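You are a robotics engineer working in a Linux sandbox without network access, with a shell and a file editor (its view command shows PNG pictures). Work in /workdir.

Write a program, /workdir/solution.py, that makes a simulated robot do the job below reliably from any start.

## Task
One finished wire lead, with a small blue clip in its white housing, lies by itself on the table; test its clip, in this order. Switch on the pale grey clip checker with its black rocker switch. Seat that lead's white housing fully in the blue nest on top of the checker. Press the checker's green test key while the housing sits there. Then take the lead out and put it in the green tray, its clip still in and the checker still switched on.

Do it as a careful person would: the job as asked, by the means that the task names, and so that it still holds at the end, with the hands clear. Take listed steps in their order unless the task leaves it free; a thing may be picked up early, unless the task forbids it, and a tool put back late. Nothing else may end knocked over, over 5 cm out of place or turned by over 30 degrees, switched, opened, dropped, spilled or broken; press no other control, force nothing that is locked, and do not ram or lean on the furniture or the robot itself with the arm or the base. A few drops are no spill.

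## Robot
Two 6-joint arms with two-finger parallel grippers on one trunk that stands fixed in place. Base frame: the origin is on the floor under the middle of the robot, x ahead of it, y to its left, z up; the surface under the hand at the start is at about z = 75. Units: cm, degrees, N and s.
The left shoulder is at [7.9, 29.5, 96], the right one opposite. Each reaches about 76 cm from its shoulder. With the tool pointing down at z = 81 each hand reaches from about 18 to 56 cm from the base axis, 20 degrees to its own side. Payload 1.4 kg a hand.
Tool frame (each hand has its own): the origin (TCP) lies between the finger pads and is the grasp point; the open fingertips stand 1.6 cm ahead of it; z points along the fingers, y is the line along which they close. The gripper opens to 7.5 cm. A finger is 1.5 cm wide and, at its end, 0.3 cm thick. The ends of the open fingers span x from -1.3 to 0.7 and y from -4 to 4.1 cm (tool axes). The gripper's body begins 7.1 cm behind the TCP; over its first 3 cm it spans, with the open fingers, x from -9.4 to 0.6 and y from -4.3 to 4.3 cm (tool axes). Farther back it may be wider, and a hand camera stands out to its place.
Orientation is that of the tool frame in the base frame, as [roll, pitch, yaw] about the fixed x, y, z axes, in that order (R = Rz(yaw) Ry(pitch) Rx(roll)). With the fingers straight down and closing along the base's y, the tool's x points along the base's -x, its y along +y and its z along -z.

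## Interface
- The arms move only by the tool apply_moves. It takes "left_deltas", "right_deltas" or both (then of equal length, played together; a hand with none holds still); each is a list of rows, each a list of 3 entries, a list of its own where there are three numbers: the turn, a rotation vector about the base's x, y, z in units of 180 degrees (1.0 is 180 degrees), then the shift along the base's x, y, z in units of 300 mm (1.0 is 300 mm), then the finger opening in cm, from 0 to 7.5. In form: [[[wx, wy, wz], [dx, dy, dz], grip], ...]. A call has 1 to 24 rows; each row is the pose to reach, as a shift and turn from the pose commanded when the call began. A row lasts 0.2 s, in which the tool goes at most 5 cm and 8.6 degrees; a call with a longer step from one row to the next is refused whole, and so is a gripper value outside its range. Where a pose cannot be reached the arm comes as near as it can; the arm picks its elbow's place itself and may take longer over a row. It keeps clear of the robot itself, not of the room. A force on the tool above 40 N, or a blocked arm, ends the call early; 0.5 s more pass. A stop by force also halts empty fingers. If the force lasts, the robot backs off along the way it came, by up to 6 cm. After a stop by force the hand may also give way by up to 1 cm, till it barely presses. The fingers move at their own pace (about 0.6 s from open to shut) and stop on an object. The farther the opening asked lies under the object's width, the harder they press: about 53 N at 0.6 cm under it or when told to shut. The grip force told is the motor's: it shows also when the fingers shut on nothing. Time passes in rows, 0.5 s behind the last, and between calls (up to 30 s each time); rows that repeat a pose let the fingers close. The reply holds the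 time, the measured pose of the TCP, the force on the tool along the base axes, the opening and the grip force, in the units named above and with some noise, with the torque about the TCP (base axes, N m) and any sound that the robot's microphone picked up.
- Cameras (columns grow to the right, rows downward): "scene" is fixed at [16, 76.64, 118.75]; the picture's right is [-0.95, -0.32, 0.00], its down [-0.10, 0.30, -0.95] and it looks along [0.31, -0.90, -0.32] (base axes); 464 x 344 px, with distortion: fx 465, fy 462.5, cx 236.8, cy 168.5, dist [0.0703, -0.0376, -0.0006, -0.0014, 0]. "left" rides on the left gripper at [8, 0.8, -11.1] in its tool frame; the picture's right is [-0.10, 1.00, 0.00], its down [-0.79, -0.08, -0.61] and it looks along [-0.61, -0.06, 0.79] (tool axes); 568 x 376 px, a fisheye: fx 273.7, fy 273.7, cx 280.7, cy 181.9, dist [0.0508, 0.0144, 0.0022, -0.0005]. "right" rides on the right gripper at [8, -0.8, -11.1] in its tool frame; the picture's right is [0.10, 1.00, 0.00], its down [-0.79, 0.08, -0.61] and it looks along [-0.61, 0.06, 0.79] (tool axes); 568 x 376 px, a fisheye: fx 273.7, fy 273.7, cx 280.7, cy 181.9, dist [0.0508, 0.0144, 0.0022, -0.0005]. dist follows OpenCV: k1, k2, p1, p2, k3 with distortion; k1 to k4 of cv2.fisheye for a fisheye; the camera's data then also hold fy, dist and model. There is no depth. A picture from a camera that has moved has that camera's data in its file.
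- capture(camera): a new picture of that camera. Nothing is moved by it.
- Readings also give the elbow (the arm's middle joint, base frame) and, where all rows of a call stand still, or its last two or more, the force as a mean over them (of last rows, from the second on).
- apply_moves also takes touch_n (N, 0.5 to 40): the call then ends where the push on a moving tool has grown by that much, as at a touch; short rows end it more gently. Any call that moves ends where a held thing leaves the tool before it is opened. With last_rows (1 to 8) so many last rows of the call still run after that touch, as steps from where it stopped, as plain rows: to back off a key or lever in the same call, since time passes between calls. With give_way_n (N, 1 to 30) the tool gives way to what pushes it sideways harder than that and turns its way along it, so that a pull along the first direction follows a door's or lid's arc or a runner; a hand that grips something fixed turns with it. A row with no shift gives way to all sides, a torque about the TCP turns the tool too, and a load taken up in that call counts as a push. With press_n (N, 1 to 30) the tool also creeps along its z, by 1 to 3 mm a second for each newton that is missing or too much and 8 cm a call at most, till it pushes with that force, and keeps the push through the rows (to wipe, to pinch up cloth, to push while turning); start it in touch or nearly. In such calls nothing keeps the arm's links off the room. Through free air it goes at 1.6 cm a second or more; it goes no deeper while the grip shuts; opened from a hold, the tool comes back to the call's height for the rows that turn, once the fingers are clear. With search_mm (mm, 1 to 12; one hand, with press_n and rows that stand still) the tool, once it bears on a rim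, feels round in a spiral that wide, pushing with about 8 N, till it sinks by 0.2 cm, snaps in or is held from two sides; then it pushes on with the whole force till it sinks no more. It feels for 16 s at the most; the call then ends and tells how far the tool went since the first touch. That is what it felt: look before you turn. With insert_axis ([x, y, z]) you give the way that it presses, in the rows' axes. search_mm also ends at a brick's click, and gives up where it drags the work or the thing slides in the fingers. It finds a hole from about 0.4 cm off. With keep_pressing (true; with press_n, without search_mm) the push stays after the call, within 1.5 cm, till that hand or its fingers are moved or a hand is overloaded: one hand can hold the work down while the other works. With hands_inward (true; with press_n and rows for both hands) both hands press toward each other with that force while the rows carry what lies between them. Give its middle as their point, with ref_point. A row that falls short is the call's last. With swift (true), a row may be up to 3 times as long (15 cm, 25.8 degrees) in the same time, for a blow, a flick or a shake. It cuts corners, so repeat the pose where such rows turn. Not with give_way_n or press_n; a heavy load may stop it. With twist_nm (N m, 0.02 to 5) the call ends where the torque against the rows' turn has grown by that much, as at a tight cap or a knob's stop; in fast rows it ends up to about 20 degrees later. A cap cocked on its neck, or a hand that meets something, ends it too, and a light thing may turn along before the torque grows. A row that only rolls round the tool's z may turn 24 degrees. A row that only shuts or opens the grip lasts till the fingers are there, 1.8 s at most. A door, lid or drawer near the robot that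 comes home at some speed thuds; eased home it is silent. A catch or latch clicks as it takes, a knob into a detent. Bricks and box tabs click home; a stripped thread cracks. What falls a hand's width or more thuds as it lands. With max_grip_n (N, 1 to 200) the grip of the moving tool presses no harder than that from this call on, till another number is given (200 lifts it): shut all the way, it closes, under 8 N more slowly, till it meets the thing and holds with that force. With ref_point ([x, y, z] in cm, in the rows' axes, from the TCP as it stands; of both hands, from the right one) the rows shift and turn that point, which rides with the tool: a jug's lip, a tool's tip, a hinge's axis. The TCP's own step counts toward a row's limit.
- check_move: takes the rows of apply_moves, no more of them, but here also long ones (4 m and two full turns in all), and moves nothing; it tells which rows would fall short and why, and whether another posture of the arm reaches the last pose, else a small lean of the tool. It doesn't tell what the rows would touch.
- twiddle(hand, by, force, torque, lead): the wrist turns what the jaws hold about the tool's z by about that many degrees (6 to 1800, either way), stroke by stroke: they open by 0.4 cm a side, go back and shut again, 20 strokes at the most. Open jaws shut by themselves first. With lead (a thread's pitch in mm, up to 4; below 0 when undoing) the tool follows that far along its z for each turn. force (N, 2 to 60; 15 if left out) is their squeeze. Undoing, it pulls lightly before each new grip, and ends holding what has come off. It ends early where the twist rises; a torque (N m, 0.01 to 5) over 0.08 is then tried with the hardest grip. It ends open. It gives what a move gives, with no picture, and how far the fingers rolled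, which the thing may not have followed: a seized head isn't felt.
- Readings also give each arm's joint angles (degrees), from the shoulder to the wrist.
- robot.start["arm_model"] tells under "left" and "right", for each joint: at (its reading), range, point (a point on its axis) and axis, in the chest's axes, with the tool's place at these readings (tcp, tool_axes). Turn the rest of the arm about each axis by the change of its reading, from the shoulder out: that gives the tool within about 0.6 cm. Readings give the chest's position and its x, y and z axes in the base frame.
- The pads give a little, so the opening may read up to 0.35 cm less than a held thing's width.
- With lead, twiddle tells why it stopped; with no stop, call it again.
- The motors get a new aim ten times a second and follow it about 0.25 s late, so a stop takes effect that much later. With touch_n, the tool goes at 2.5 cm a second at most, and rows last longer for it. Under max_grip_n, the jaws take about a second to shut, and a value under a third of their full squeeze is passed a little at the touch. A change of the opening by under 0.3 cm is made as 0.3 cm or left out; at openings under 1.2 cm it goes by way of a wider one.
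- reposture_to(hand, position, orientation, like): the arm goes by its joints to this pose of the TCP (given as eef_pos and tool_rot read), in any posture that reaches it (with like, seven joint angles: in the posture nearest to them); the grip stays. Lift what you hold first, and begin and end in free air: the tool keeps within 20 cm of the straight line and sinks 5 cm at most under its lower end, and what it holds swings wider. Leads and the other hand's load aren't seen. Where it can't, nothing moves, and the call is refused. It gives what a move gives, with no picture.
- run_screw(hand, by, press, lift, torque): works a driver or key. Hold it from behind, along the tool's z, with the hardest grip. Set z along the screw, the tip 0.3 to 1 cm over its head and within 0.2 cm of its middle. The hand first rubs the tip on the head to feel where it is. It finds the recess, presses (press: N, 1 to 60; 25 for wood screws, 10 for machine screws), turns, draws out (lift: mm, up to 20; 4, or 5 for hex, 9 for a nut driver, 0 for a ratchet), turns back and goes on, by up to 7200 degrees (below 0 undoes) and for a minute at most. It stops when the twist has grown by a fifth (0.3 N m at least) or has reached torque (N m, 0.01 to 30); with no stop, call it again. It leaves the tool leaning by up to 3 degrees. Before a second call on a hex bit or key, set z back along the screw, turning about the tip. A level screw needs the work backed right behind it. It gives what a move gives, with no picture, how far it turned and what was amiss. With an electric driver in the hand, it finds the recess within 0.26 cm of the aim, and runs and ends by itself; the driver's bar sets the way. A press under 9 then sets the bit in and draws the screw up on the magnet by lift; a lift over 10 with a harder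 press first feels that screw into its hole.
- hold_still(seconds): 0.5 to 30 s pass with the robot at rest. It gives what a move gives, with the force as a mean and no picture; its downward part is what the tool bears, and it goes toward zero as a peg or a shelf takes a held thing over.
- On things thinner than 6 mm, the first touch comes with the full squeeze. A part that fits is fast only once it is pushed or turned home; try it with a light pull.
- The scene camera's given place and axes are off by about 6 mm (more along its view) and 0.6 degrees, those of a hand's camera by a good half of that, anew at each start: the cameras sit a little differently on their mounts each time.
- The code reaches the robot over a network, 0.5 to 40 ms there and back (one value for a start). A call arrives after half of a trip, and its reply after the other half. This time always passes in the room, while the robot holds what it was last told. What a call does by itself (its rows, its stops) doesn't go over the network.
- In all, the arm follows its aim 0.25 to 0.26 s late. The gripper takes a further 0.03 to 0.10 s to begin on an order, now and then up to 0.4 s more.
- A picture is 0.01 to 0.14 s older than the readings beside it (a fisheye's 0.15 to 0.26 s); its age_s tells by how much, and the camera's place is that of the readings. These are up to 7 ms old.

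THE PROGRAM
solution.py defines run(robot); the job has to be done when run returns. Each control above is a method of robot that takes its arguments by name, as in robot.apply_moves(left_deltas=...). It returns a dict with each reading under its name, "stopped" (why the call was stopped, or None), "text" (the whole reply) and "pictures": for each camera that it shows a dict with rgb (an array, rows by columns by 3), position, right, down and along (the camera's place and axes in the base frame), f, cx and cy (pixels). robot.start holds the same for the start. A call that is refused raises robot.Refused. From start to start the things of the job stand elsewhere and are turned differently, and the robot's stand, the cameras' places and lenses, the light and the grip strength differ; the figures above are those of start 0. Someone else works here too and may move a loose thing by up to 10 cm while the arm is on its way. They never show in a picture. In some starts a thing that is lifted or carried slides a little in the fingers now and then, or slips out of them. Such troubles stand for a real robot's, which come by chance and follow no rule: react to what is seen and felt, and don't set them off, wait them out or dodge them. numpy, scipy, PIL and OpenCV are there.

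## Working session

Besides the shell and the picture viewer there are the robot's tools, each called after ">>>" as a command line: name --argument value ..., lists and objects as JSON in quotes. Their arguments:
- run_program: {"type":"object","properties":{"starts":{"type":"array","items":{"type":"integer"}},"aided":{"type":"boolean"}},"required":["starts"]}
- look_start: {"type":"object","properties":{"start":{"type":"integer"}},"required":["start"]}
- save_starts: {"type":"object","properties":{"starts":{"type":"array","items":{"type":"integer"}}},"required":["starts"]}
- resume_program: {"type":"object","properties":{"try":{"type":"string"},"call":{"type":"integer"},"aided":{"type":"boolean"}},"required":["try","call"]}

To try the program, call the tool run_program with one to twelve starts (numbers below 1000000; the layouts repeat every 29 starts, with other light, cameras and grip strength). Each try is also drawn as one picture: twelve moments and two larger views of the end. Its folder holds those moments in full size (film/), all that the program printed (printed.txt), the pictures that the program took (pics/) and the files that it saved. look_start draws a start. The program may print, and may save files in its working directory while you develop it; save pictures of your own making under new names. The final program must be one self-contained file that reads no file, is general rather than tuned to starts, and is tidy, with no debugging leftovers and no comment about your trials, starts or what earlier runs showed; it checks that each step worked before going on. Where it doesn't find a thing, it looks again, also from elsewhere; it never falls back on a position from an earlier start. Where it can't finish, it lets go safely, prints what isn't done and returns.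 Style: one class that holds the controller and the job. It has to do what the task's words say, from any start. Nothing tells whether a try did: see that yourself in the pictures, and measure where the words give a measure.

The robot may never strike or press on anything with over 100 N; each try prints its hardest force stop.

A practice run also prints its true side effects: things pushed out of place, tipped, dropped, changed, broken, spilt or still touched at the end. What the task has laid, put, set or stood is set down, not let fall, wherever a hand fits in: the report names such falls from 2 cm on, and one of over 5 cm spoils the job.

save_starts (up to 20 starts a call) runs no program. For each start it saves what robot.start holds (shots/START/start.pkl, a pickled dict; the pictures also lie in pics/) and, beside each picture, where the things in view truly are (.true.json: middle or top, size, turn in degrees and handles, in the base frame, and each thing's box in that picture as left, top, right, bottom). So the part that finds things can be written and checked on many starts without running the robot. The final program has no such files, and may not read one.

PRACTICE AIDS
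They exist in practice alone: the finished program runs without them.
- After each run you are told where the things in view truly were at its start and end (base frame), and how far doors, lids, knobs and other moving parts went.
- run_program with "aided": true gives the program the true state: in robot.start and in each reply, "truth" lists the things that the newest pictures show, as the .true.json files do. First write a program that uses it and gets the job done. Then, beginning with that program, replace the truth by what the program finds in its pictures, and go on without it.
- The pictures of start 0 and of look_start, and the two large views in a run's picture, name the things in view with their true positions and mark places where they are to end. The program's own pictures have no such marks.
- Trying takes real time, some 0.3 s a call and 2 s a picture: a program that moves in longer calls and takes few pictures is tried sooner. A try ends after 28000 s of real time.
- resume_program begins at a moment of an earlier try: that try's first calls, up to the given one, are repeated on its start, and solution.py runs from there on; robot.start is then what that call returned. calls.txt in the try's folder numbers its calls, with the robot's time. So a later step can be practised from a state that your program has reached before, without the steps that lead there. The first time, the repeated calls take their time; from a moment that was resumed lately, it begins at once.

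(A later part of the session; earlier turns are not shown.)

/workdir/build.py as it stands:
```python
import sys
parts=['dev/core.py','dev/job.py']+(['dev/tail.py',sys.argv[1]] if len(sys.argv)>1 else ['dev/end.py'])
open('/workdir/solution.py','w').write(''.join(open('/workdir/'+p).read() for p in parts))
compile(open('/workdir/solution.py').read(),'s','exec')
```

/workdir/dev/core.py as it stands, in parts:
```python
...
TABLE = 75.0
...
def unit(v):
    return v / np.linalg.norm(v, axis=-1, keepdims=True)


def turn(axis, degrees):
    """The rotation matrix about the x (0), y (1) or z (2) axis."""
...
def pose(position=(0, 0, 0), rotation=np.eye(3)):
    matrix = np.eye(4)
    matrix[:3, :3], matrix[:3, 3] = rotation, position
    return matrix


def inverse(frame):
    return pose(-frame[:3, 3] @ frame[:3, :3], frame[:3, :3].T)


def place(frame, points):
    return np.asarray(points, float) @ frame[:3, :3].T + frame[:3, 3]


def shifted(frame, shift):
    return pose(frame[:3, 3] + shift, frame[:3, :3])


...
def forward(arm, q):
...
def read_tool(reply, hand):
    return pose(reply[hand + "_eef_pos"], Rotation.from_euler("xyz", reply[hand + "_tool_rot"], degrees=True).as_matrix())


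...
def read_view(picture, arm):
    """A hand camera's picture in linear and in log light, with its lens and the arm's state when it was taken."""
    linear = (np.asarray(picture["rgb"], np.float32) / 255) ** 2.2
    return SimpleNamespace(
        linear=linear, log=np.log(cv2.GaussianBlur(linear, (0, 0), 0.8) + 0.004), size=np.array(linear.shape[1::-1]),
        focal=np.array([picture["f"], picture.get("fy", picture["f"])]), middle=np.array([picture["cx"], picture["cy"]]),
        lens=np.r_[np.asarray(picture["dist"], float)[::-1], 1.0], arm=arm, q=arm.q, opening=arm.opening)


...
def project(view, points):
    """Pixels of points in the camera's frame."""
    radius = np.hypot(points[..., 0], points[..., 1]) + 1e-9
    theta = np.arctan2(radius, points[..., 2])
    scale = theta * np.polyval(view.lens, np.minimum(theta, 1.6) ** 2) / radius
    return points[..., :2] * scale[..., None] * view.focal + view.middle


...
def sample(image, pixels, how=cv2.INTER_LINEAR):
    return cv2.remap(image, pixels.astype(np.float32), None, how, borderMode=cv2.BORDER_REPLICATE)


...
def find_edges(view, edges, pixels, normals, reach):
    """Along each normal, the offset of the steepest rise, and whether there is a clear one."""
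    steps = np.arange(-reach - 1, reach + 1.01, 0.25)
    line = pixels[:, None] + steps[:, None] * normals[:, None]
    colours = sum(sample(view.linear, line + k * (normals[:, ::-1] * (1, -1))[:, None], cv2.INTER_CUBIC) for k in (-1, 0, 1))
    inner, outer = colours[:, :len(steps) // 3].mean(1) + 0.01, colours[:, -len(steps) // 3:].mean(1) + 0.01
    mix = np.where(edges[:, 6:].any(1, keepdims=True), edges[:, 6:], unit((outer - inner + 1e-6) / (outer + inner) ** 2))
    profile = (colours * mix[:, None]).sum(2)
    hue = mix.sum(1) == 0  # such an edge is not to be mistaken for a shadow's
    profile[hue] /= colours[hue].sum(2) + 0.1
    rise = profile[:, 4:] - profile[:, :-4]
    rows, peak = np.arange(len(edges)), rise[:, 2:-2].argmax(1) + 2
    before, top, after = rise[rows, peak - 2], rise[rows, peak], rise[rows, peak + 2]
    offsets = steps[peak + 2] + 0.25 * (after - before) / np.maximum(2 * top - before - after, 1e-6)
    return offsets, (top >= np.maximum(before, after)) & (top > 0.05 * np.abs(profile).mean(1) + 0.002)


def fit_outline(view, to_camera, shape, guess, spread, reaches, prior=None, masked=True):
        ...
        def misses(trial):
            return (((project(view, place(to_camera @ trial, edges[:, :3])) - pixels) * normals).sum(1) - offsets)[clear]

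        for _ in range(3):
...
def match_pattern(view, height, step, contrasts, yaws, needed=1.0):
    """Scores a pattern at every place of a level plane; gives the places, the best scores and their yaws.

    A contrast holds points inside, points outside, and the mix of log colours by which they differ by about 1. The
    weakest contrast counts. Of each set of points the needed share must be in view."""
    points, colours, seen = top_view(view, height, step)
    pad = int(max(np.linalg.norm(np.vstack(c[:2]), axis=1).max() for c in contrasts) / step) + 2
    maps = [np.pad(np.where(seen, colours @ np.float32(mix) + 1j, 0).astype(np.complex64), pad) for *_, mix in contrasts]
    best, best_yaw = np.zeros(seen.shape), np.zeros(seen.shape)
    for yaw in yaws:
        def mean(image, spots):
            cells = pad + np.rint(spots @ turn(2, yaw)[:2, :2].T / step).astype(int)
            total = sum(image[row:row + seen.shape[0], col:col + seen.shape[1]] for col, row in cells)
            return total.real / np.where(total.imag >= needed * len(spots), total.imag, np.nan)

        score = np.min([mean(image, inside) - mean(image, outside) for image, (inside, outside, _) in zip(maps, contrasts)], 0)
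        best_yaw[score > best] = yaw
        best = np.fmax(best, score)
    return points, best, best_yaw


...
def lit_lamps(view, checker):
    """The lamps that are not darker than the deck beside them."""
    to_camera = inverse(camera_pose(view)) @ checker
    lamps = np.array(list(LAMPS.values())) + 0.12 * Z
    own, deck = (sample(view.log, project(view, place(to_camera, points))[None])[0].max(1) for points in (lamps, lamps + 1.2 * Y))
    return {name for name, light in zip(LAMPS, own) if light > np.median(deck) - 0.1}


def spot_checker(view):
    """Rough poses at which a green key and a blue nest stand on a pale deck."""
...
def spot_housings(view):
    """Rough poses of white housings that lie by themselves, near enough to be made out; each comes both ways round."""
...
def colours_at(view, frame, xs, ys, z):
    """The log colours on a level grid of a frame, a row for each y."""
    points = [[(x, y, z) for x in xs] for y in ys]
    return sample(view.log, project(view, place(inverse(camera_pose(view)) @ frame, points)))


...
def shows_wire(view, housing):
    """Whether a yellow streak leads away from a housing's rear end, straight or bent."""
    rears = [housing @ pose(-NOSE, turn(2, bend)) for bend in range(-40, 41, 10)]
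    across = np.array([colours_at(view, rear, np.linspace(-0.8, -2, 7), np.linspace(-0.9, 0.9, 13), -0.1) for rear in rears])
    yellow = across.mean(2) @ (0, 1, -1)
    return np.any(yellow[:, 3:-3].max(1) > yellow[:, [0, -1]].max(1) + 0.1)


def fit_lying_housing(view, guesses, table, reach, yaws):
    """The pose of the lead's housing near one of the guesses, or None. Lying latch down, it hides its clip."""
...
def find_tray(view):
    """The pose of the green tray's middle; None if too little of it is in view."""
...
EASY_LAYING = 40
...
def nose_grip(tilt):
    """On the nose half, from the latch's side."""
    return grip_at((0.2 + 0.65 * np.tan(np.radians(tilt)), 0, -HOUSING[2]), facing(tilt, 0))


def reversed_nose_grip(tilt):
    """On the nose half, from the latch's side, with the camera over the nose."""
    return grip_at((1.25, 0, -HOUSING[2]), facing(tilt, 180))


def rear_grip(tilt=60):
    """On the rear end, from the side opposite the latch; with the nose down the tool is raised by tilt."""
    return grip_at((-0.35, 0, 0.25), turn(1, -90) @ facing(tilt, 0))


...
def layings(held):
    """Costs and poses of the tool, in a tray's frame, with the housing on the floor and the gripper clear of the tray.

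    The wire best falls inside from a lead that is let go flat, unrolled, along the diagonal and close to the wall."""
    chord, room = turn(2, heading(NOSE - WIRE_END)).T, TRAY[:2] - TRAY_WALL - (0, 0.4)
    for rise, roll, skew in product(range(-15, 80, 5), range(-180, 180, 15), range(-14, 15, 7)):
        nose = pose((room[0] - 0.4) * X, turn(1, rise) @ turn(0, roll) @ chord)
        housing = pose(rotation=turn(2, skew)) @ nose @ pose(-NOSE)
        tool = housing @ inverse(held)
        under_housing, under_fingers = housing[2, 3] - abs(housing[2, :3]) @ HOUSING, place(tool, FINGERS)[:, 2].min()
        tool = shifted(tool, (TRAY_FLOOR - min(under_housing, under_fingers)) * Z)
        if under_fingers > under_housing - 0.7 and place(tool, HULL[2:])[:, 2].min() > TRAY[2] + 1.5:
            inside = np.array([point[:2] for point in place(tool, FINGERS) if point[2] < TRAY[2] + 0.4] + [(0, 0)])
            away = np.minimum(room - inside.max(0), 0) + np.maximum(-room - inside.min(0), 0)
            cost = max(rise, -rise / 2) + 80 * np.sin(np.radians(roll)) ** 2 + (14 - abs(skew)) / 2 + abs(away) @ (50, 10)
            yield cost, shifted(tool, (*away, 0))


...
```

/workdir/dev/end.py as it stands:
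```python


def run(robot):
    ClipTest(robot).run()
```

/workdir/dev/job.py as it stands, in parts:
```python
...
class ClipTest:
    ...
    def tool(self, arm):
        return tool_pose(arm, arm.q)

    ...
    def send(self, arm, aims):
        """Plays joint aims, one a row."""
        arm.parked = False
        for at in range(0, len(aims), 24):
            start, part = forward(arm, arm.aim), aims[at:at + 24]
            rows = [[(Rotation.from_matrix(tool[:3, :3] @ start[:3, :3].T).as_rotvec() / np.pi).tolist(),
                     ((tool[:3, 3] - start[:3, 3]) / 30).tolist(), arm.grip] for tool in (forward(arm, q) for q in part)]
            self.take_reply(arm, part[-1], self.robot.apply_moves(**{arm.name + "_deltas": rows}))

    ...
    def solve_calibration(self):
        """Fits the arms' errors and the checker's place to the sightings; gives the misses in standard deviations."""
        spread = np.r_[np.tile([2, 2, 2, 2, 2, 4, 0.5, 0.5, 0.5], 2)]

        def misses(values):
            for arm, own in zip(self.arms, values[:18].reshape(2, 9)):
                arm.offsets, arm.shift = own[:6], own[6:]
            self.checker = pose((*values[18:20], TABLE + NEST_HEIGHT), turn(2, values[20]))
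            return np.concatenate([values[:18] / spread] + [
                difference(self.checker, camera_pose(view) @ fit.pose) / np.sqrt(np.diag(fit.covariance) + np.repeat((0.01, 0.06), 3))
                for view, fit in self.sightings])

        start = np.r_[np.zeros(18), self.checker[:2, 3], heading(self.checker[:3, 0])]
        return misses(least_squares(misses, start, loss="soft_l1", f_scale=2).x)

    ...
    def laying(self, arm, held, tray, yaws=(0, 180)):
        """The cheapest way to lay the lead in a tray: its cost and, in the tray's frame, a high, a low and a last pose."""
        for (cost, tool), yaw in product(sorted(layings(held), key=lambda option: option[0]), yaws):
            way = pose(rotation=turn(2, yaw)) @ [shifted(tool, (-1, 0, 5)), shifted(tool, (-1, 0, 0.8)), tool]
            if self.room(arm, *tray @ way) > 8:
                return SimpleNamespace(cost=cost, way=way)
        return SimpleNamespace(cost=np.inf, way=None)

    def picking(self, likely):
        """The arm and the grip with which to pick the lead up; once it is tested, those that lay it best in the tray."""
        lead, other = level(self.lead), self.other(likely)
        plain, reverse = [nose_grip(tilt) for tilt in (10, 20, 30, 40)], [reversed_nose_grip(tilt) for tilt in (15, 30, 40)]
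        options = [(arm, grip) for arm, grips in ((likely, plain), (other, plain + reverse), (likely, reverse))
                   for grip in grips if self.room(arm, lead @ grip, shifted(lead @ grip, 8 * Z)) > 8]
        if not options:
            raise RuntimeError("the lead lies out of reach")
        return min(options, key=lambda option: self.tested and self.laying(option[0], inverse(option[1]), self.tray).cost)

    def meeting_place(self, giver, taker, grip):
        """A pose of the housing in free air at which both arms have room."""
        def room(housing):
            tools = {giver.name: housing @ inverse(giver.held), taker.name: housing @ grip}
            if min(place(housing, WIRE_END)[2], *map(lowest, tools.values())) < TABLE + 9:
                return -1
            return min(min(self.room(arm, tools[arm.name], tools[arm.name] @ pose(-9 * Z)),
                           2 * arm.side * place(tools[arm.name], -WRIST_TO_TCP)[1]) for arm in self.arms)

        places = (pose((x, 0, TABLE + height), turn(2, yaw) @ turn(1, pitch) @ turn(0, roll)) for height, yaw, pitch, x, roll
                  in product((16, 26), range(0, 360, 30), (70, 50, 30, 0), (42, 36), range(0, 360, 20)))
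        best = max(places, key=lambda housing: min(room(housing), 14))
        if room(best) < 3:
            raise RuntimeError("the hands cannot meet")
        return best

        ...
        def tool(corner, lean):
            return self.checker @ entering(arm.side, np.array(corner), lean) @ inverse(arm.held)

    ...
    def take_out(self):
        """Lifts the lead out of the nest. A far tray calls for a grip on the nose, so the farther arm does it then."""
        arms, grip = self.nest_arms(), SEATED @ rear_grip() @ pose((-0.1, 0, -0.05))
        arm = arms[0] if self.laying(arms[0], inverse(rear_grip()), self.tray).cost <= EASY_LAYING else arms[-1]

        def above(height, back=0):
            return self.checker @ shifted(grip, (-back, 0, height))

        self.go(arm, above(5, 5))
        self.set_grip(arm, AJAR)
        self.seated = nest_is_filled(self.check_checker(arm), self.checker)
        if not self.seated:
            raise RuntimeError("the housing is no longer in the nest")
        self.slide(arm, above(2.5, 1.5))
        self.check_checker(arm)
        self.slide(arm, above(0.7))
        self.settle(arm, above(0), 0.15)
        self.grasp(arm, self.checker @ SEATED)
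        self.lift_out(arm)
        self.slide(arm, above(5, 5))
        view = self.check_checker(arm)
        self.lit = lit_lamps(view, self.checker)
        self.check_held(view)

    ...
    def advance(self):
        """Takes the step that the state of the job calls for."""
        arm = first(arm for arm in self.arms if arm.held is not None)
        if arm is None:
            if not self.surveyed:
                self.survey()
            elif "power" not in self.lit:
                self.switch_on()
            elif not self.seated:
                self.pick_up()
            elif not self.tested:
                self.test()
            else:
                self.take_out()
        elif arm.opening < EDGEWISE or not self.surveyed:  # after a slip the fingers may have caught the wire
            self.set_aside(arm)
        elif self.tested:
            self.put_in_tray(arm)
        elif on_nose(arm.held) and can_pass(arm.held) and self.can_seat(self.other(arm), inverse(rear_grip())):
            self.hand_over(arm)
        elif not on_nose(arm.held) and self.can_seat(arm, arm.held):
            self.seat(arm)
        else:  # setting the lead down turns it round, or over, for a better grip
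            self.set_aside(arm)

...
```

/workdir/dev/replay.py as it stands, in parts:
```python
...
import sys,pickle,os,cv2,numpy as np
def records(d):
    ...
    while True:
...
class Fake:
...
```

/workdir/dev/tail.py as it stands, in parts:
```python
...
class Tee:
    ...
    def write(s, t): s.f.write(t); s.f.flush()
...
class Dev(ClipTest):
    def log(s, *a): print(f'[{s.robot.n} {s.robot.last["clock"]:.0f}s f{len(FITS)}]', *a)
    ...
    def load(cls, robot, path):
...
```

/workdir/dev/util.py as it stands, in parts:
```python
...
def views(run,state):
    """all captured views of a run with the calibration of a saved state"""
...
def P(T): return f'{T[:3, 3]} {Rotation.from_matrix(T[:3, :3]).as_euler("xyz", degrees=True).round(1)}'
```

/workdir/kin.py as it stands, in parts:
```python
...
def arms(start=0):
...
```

```bash
cd /workdir && python3 - <<'E'
c=open('dev/core.py').read(); j=open('dev/job.py').read()
def rep(s,old,new):
    assert s.count(old)==1,(s.count(old),old); return s.replace(old,new)
c=rep(c,'''    return pose(reply[hand + "_eef_pos"], Rotation.from_euler("xyz", reply[hand + "_tool_rot"], degrees=True).as_matrix())
''','''    rotation = Rotation.from_euler("xyz", reply[hand + "_tool_rot"], degrees=True)
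    return pose(reply[hand + "_eef_pos"], rotation.as_matrix())
''')
c=rep(c,'''        focal=np.array([picture["f"], picture.get("fy", picture["f"])]), middle=np.array([picture["cx"], picture["cy"]]),
''','''        focal=np.array([picture["f"], picture["fy"]]), middle=np.array([picture["cx"], picture["cy"]]),
''')
c=rep(c,'''    colours = sum(sample(view.linear, line + k * (normals[:, ::-1] * (1, -1))[:, None], cv2.INTER_CUBIC) for k in (-1, 0, 1))
''','''    along = (normals[:, ::-1] * (1, -1))[:, None]
    colours = sum(sample(view.linear, line + k * along, cv2.INTER_CUBIC) for k in (-1, 0, 1))
''')
c=rep(c,'''    mix = np.where(edges[:, 6:].any(1, keepdims=True), edges[:, 6:], unit((outer - inner + 1e-6) / (outer + inner) ** 2))
''','''    change = unit((outer - inner + 1e-6) / (outer + inner) ** 2)
    mix = np.where(edges[:, 6:].any(1, keepdims=True), edges[:, 6:], change)
''')
c=rep(c,'''            return (((project(view, place(to_camera @ trial, edges[:, :3])) - pixels) * normals).sum(1) - offsets)[clear]
''','''            moves = project(view, place(to_camera @ trial, edges[:, :3])) - pixels
            return ((moves * normals).sum(1) - offsets)[clear]
''')
c=rep(c,'''    maps = [np.pad(np.where(seen, colours @ np.float32(mix) + 1j, 0).astype(np.complex64), pad) for *_, mix in contrasts]
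''','''    maps = [np.pad(np.complex64(seen * (colours @ np.float32(mix) + 1j)), pad) for *_, mix in contrasts]  # 1j counts
''')
c=rep(c,'''        score = np.min([mean(image, inside) - mean(image, outside) for image, (inside, outside, _) in zip(maps, contrasts)], 0)
''','''        score = np.min([mean(image, inside) - mean(image, outside)
                        for image, (inside, outside, _) in zip(maps, contrasts)], 0)
''')
c=rep(c,'''    own, deck = (sample(view.log, project(view, place(to_camera, points))[None])[0].max(1) for points in (lamps, lamps + 1.2 * Y))
''','''    own, deck = sample(view.log, project(view, place(to_camera, [lamps, lamps + 1.2 * Y]))).max(2)
''')
c=rep(c,'''    across = np.array([colours_at(view, rear, np.linspace(-0.8, -2, 7), np.linspace(-0.9, 0.9, 13), -0.1) for rear in rears])
    yellow = across.mean(2) @ (0, 1, -1)
''','''    along, across = np.linspace(-0.8, -2, 7), np.linspace(-0.9, 0.9, 13)
    yellow = np.array([colours_at(view, rear, along, across, -0.1).mean(1) @ (0, 1, -1) for rear in rears])
''')
c=rep(c,'''            cost = max(rise, -rise / 2) + 80 * np.sin(np.radians(roll)) ** 2 + (14 - abs(skew)) / 2 + abs(away) @ (50, 10)
            yield cost, shifted(tool, (*away, 0))
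''','''            cost = max(rise, -rise / 2) + 80 * np.sin(np.radians(roll)) ** 2 + (14 - abs(skew)) / 2
            yield cost + abs(away) @ (50, 10), shifted(tool, (*away, 0))
''')
j=rep(j,'''            rows = [[(Rotation.from_matrix(tool[:3, :3] @ start[:3, :3].T).as_rotvec() / np.pi).tolist(),
                     ((tool[:3, 3] - start[:3, 3]) / 30).tolist(), arm.grip] for tool in (forward(arm, q) for q in part)]
''','''            tools = [forward(arm, q) for q in part]
            rows = [[(Rotation.from_matrix(tool[:3, :3] @ start[:3, :3].T).as_rotvec() / np.pi).tolist(),
                     ((tool[:3, 3] - start[:3, 3]) / 30).tolist(), arm.grip] for tool in tools]
''')
j=rep(j,'''        spread = np.r_[np.tile([2, 2, 2, 2, 2, 4, 0.5, 0.5, 0.5], 2)]
''','''        spread, scatter = np.tile([2, 2, 2, 2, 2, 4, 0.5, 0.5, 0.5], 2), np.repeat((0.01, 0.06), 3)
''')
j=rep(j,'''np.sqrt(np.diag(fit.covariance) + np.repeat((0.01, 0.06), 3))''','''np.sqrt(np.diag(fit.covariance) + scatter)''')
j=rep(j,'''        """The cheapest way to lay the lead in a tray: its cost and, in the tray's frame, a high, a low and a last pose."""''',
'''        """The cheapest way to lay the lead in a tray: its cost and, in that frame, a high, a low and a last pose."""''')
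j=rep(j,'''        """The arm and the grip with which to pick the lead up; once it is tested, those that lay it best in the tray."""''',
'''        """The arm and the grip to pick the lead up with; once it is tested, those that lay it best in the tray."""''')
j=rep(j,'''        plain, reverse = [nose_grip(tilt) for tilt in (10, 20, 30, 40)], [reversed_nose_grip(tilt) for tilt in (15, 30, 40)]
''','''        plain = [nose_grip(tilt) for tilt in (10, 20, 30, 40)]
        reverse = [reversed_nose_grip(tilt) for tilt in (15, 30, 40)]
''')
j=rep(j,'''        return min(options, key=lambda option: self.tested and self.laying(option[0], inverse(option[1]), self.tray).cost)
''','''        if not self.tested:
            return options[0]
        return min(options, key=lambda option: self.laying(option[0], inverse(option[1]), self.tray).cost)
''')
j=rep(j,'''        places = (pose((x, 0, TABLE + height), turn(2, yaw) @ turn(1, pitch) @ turn(0, roll)) for height, yaw, pitch, x, roll
                  in product((16, 26), range(0, 360, 30), (70, 50, 30, 0), (42, 36), range(0, 360, 20)))
''','''        choices = product((16, 26), range(0, 360, 30), (70, 50, 30, 0), (42, 36), range(0, 360, 20))
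        places = (pose((x, 0, TABLE + height), turn(2, yaw) @ turn(1, pitch) @ turn(0, roll))
                  for height, yaw, pitch, x, roll in choices)
''')
j=rep(j,'''        arm = arms[0] if self.laying(arms[0], inverse(rear_grip()), self.tray).cost <= EASY_LAYING else arms[-1]
''','''        arm = arms[0] if self.laying(arms[0], inverse(rear_grip()), self.tray).cost <= EASY_LAYING else arms[-1]
''')
open('dev/core.py','w').write(c); open('dev/job.py','w').write(j)
E
python3 build.py; awk 'length>120{print FILENAME":"FNR": "$0}' dev/core.py dev/job.py
python3 - <<'E'
import ast,re,pickle
s=open('/workdir/solution.py').read(); t=ast.parse(s)
names=[n.name for n in ast.walk(t) if isinstance(n,(ast.FunctionDef,ast.ClassDef))]
for n in t.body:
    if isinstance(n,ast.Assign): names+=[x.id for x in ast.walk(n.targets[0]) if isinstance(x,ast.Name)]
print([n for n in set(names) if len(re.findall(r'\b'+n+r'\b',s))<2])
st=pickle.load(open('/workdir/shots/0/start.pkl','rb')); print({k:list(v.keys()) for k,v in st['pictures'].items()})
E
```

```text
dev/job.py:424:         """Draws the housing up out of the nest. Where it sticks, a fresh grip frees it, so the checker isn't dragged."""
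['__init__']
{'scene': ['position', 'right', 'down', 'along', 'f', 'cx', 'cy', 'fy', 'dist', 'model', 'age_s', 'rgb'], 'right': ['position', 'right', 'down', 'along', 'f', 'cx', 'cy', 'fy', 'dist', 'model', 'age_s', 'rgb'], 'left': ['position', 'right', 'down', 'along', 'f', 'cx', 'cy', 'fy', 'dist', 'model', 'age_s', 'rgb']}
```

```bash
cd /workdir && python3 - <<'E'
c=open('dev/core.py').read(); j=open('dev/job.py').read()
def rep(s,old,new):
    assert s.count(old)==1,(s.count(old),old); return s.replace(old,new)
c=rep(c,'''    maps = [np.pad(np.complex64(seen * (colours @ np.float32(mix) + 1j)), pad) for *_, mix in contrasts]  # 1j counts
''','''    # Summed over points, the imaginary part of these maps counts the points that are in view.
    maps = [np.pad(np.complex64(seen * (colours @ np.float32(mix) + 1j)), pad) for *_, mix in contrasts]
''')
j=rep(j,'''"""Draws the housing up out of the nest. Where it sticks, a fresh grip frees it, so the checker isn't dragged."""''','''"""Draws the housing out of the nest. Where it sticks, a fresh grip frees it, so the checker isn't dragged."""''')
open('dev/core.py','w').write(c); open('dev/job.py','w').write(j)
E
python3 build.py; awk 'length>120' solution.py; cat > dev/t_reg.py <<'E'
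import sys,re; sys.path.insert(0,'/workdir/dev')
from util import *
d='/workdir/runs/026_start24'; log=open(d+'/log.txt').read(); st,V=views(d,sorted(glob.glob(d+'/state_*'))[-1])
for c,n in re.findall(r'\[(\d+) [^\]]*\]   found ([a-z ]*[a-z])',log):
    v=V[int(c)]
    if n=='lead': print(c,n,P(fit_lying_housing(v,list(spot_housings(v)),TABLE,5,range(-40,41,5))))
    elif n=='checker': print(c,n,[P(s) for s in spot_checker(v)])
    else: print(c,n,P(find_tray(v)))
for c in re.findall(r'\[(\d+) [^\]]*\] (?:SWITCH_ON|TEST|TAKE_OUT)',log): print(c,lit_lamps(V[int(c)],st['checker']))
print('\n'.join(l for l in log.splitlines() if 'found' in l))
E
python3 dev/t_reg.py
```

```text
9 checker ['[67.5 -1.6 80.7] [0. 0. 0.]', '[59.1  9.2 80.7] [  0.   0. -10.]', '[76.2  9.5 80.7] [   0.    0. -170.]']
24 green tray [60.62 12.4  75.98] [ 0.   0.  24.1]
54 lead [44.84 -9.13 75.39] [ 0.  0. -5.]
122 green tray [60.73 12.41 76.06] [ 0.   0.  24.6]
140 green tray [60.8  12.72 76.06] [ 0.   0.  24.8]
149 lead in the green tray [60.61 12.4  76.06] [ 0.   0.  24.3]
49 {'power'}
107 {'power', 'pass'}
119 {'power'}
[9 24s f12]   found checker 
[24 64s f18]   found green tray [60.92 13.07 75.98] [ 0.   0.  24.7]
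[54 132s f27]   found lead [44.84 -9.13 75.39] [ 0.  0. -5.]
[122 242s f45]   found green tray [60.73 12.41 76.06] [ 0.   0.  24.6]
[140 283s f48]   found green tray [60.8  12.72 76.06] [ 0.   0.  24.8]
[149 300s f50]   found lead in the green tray [60.61 12.4  76.06] [ 0.   0.  24.3]
```

```bash
cd /workdir && cp solution.py dev/final_a.py && md5sum solution.py && python3 -c "
import random; random.seed(5)
L=list(range(29)); random.shuffle(L)
N=[29*random.randrange(40,34000)+l for l in L+L[:7]]
for i in range(0,36,12): print(N[i:i+12],[n%29 for n in N[i:i+12]])"
```

```text
1e49c526132705a0fd77462525092e21  solution.py
[304475, 137891, 264899, 846570, 241957, 252483, 4552, 11276, 399226, 410686, 316388, 317556] [4, 25, 13, 2, 10, 9, 28, 24, 12, 17, 27, 6]
[550986, 597273, 379167, 390343, 346410, 375319, 729473, 569023, 42137, 687606, 789719, 316590] [15, 18, 21, 3, 5, 1, 7, 14, 0, 16, 20, 26]
[278074, 502552, 124955, 631860, 573900, 7573, 643361, 126627, 590239, 676522, 582851, 914862] [22, 11, 23, 8, 19, 4, 25, 13, 2, 10, 9, 28]
```

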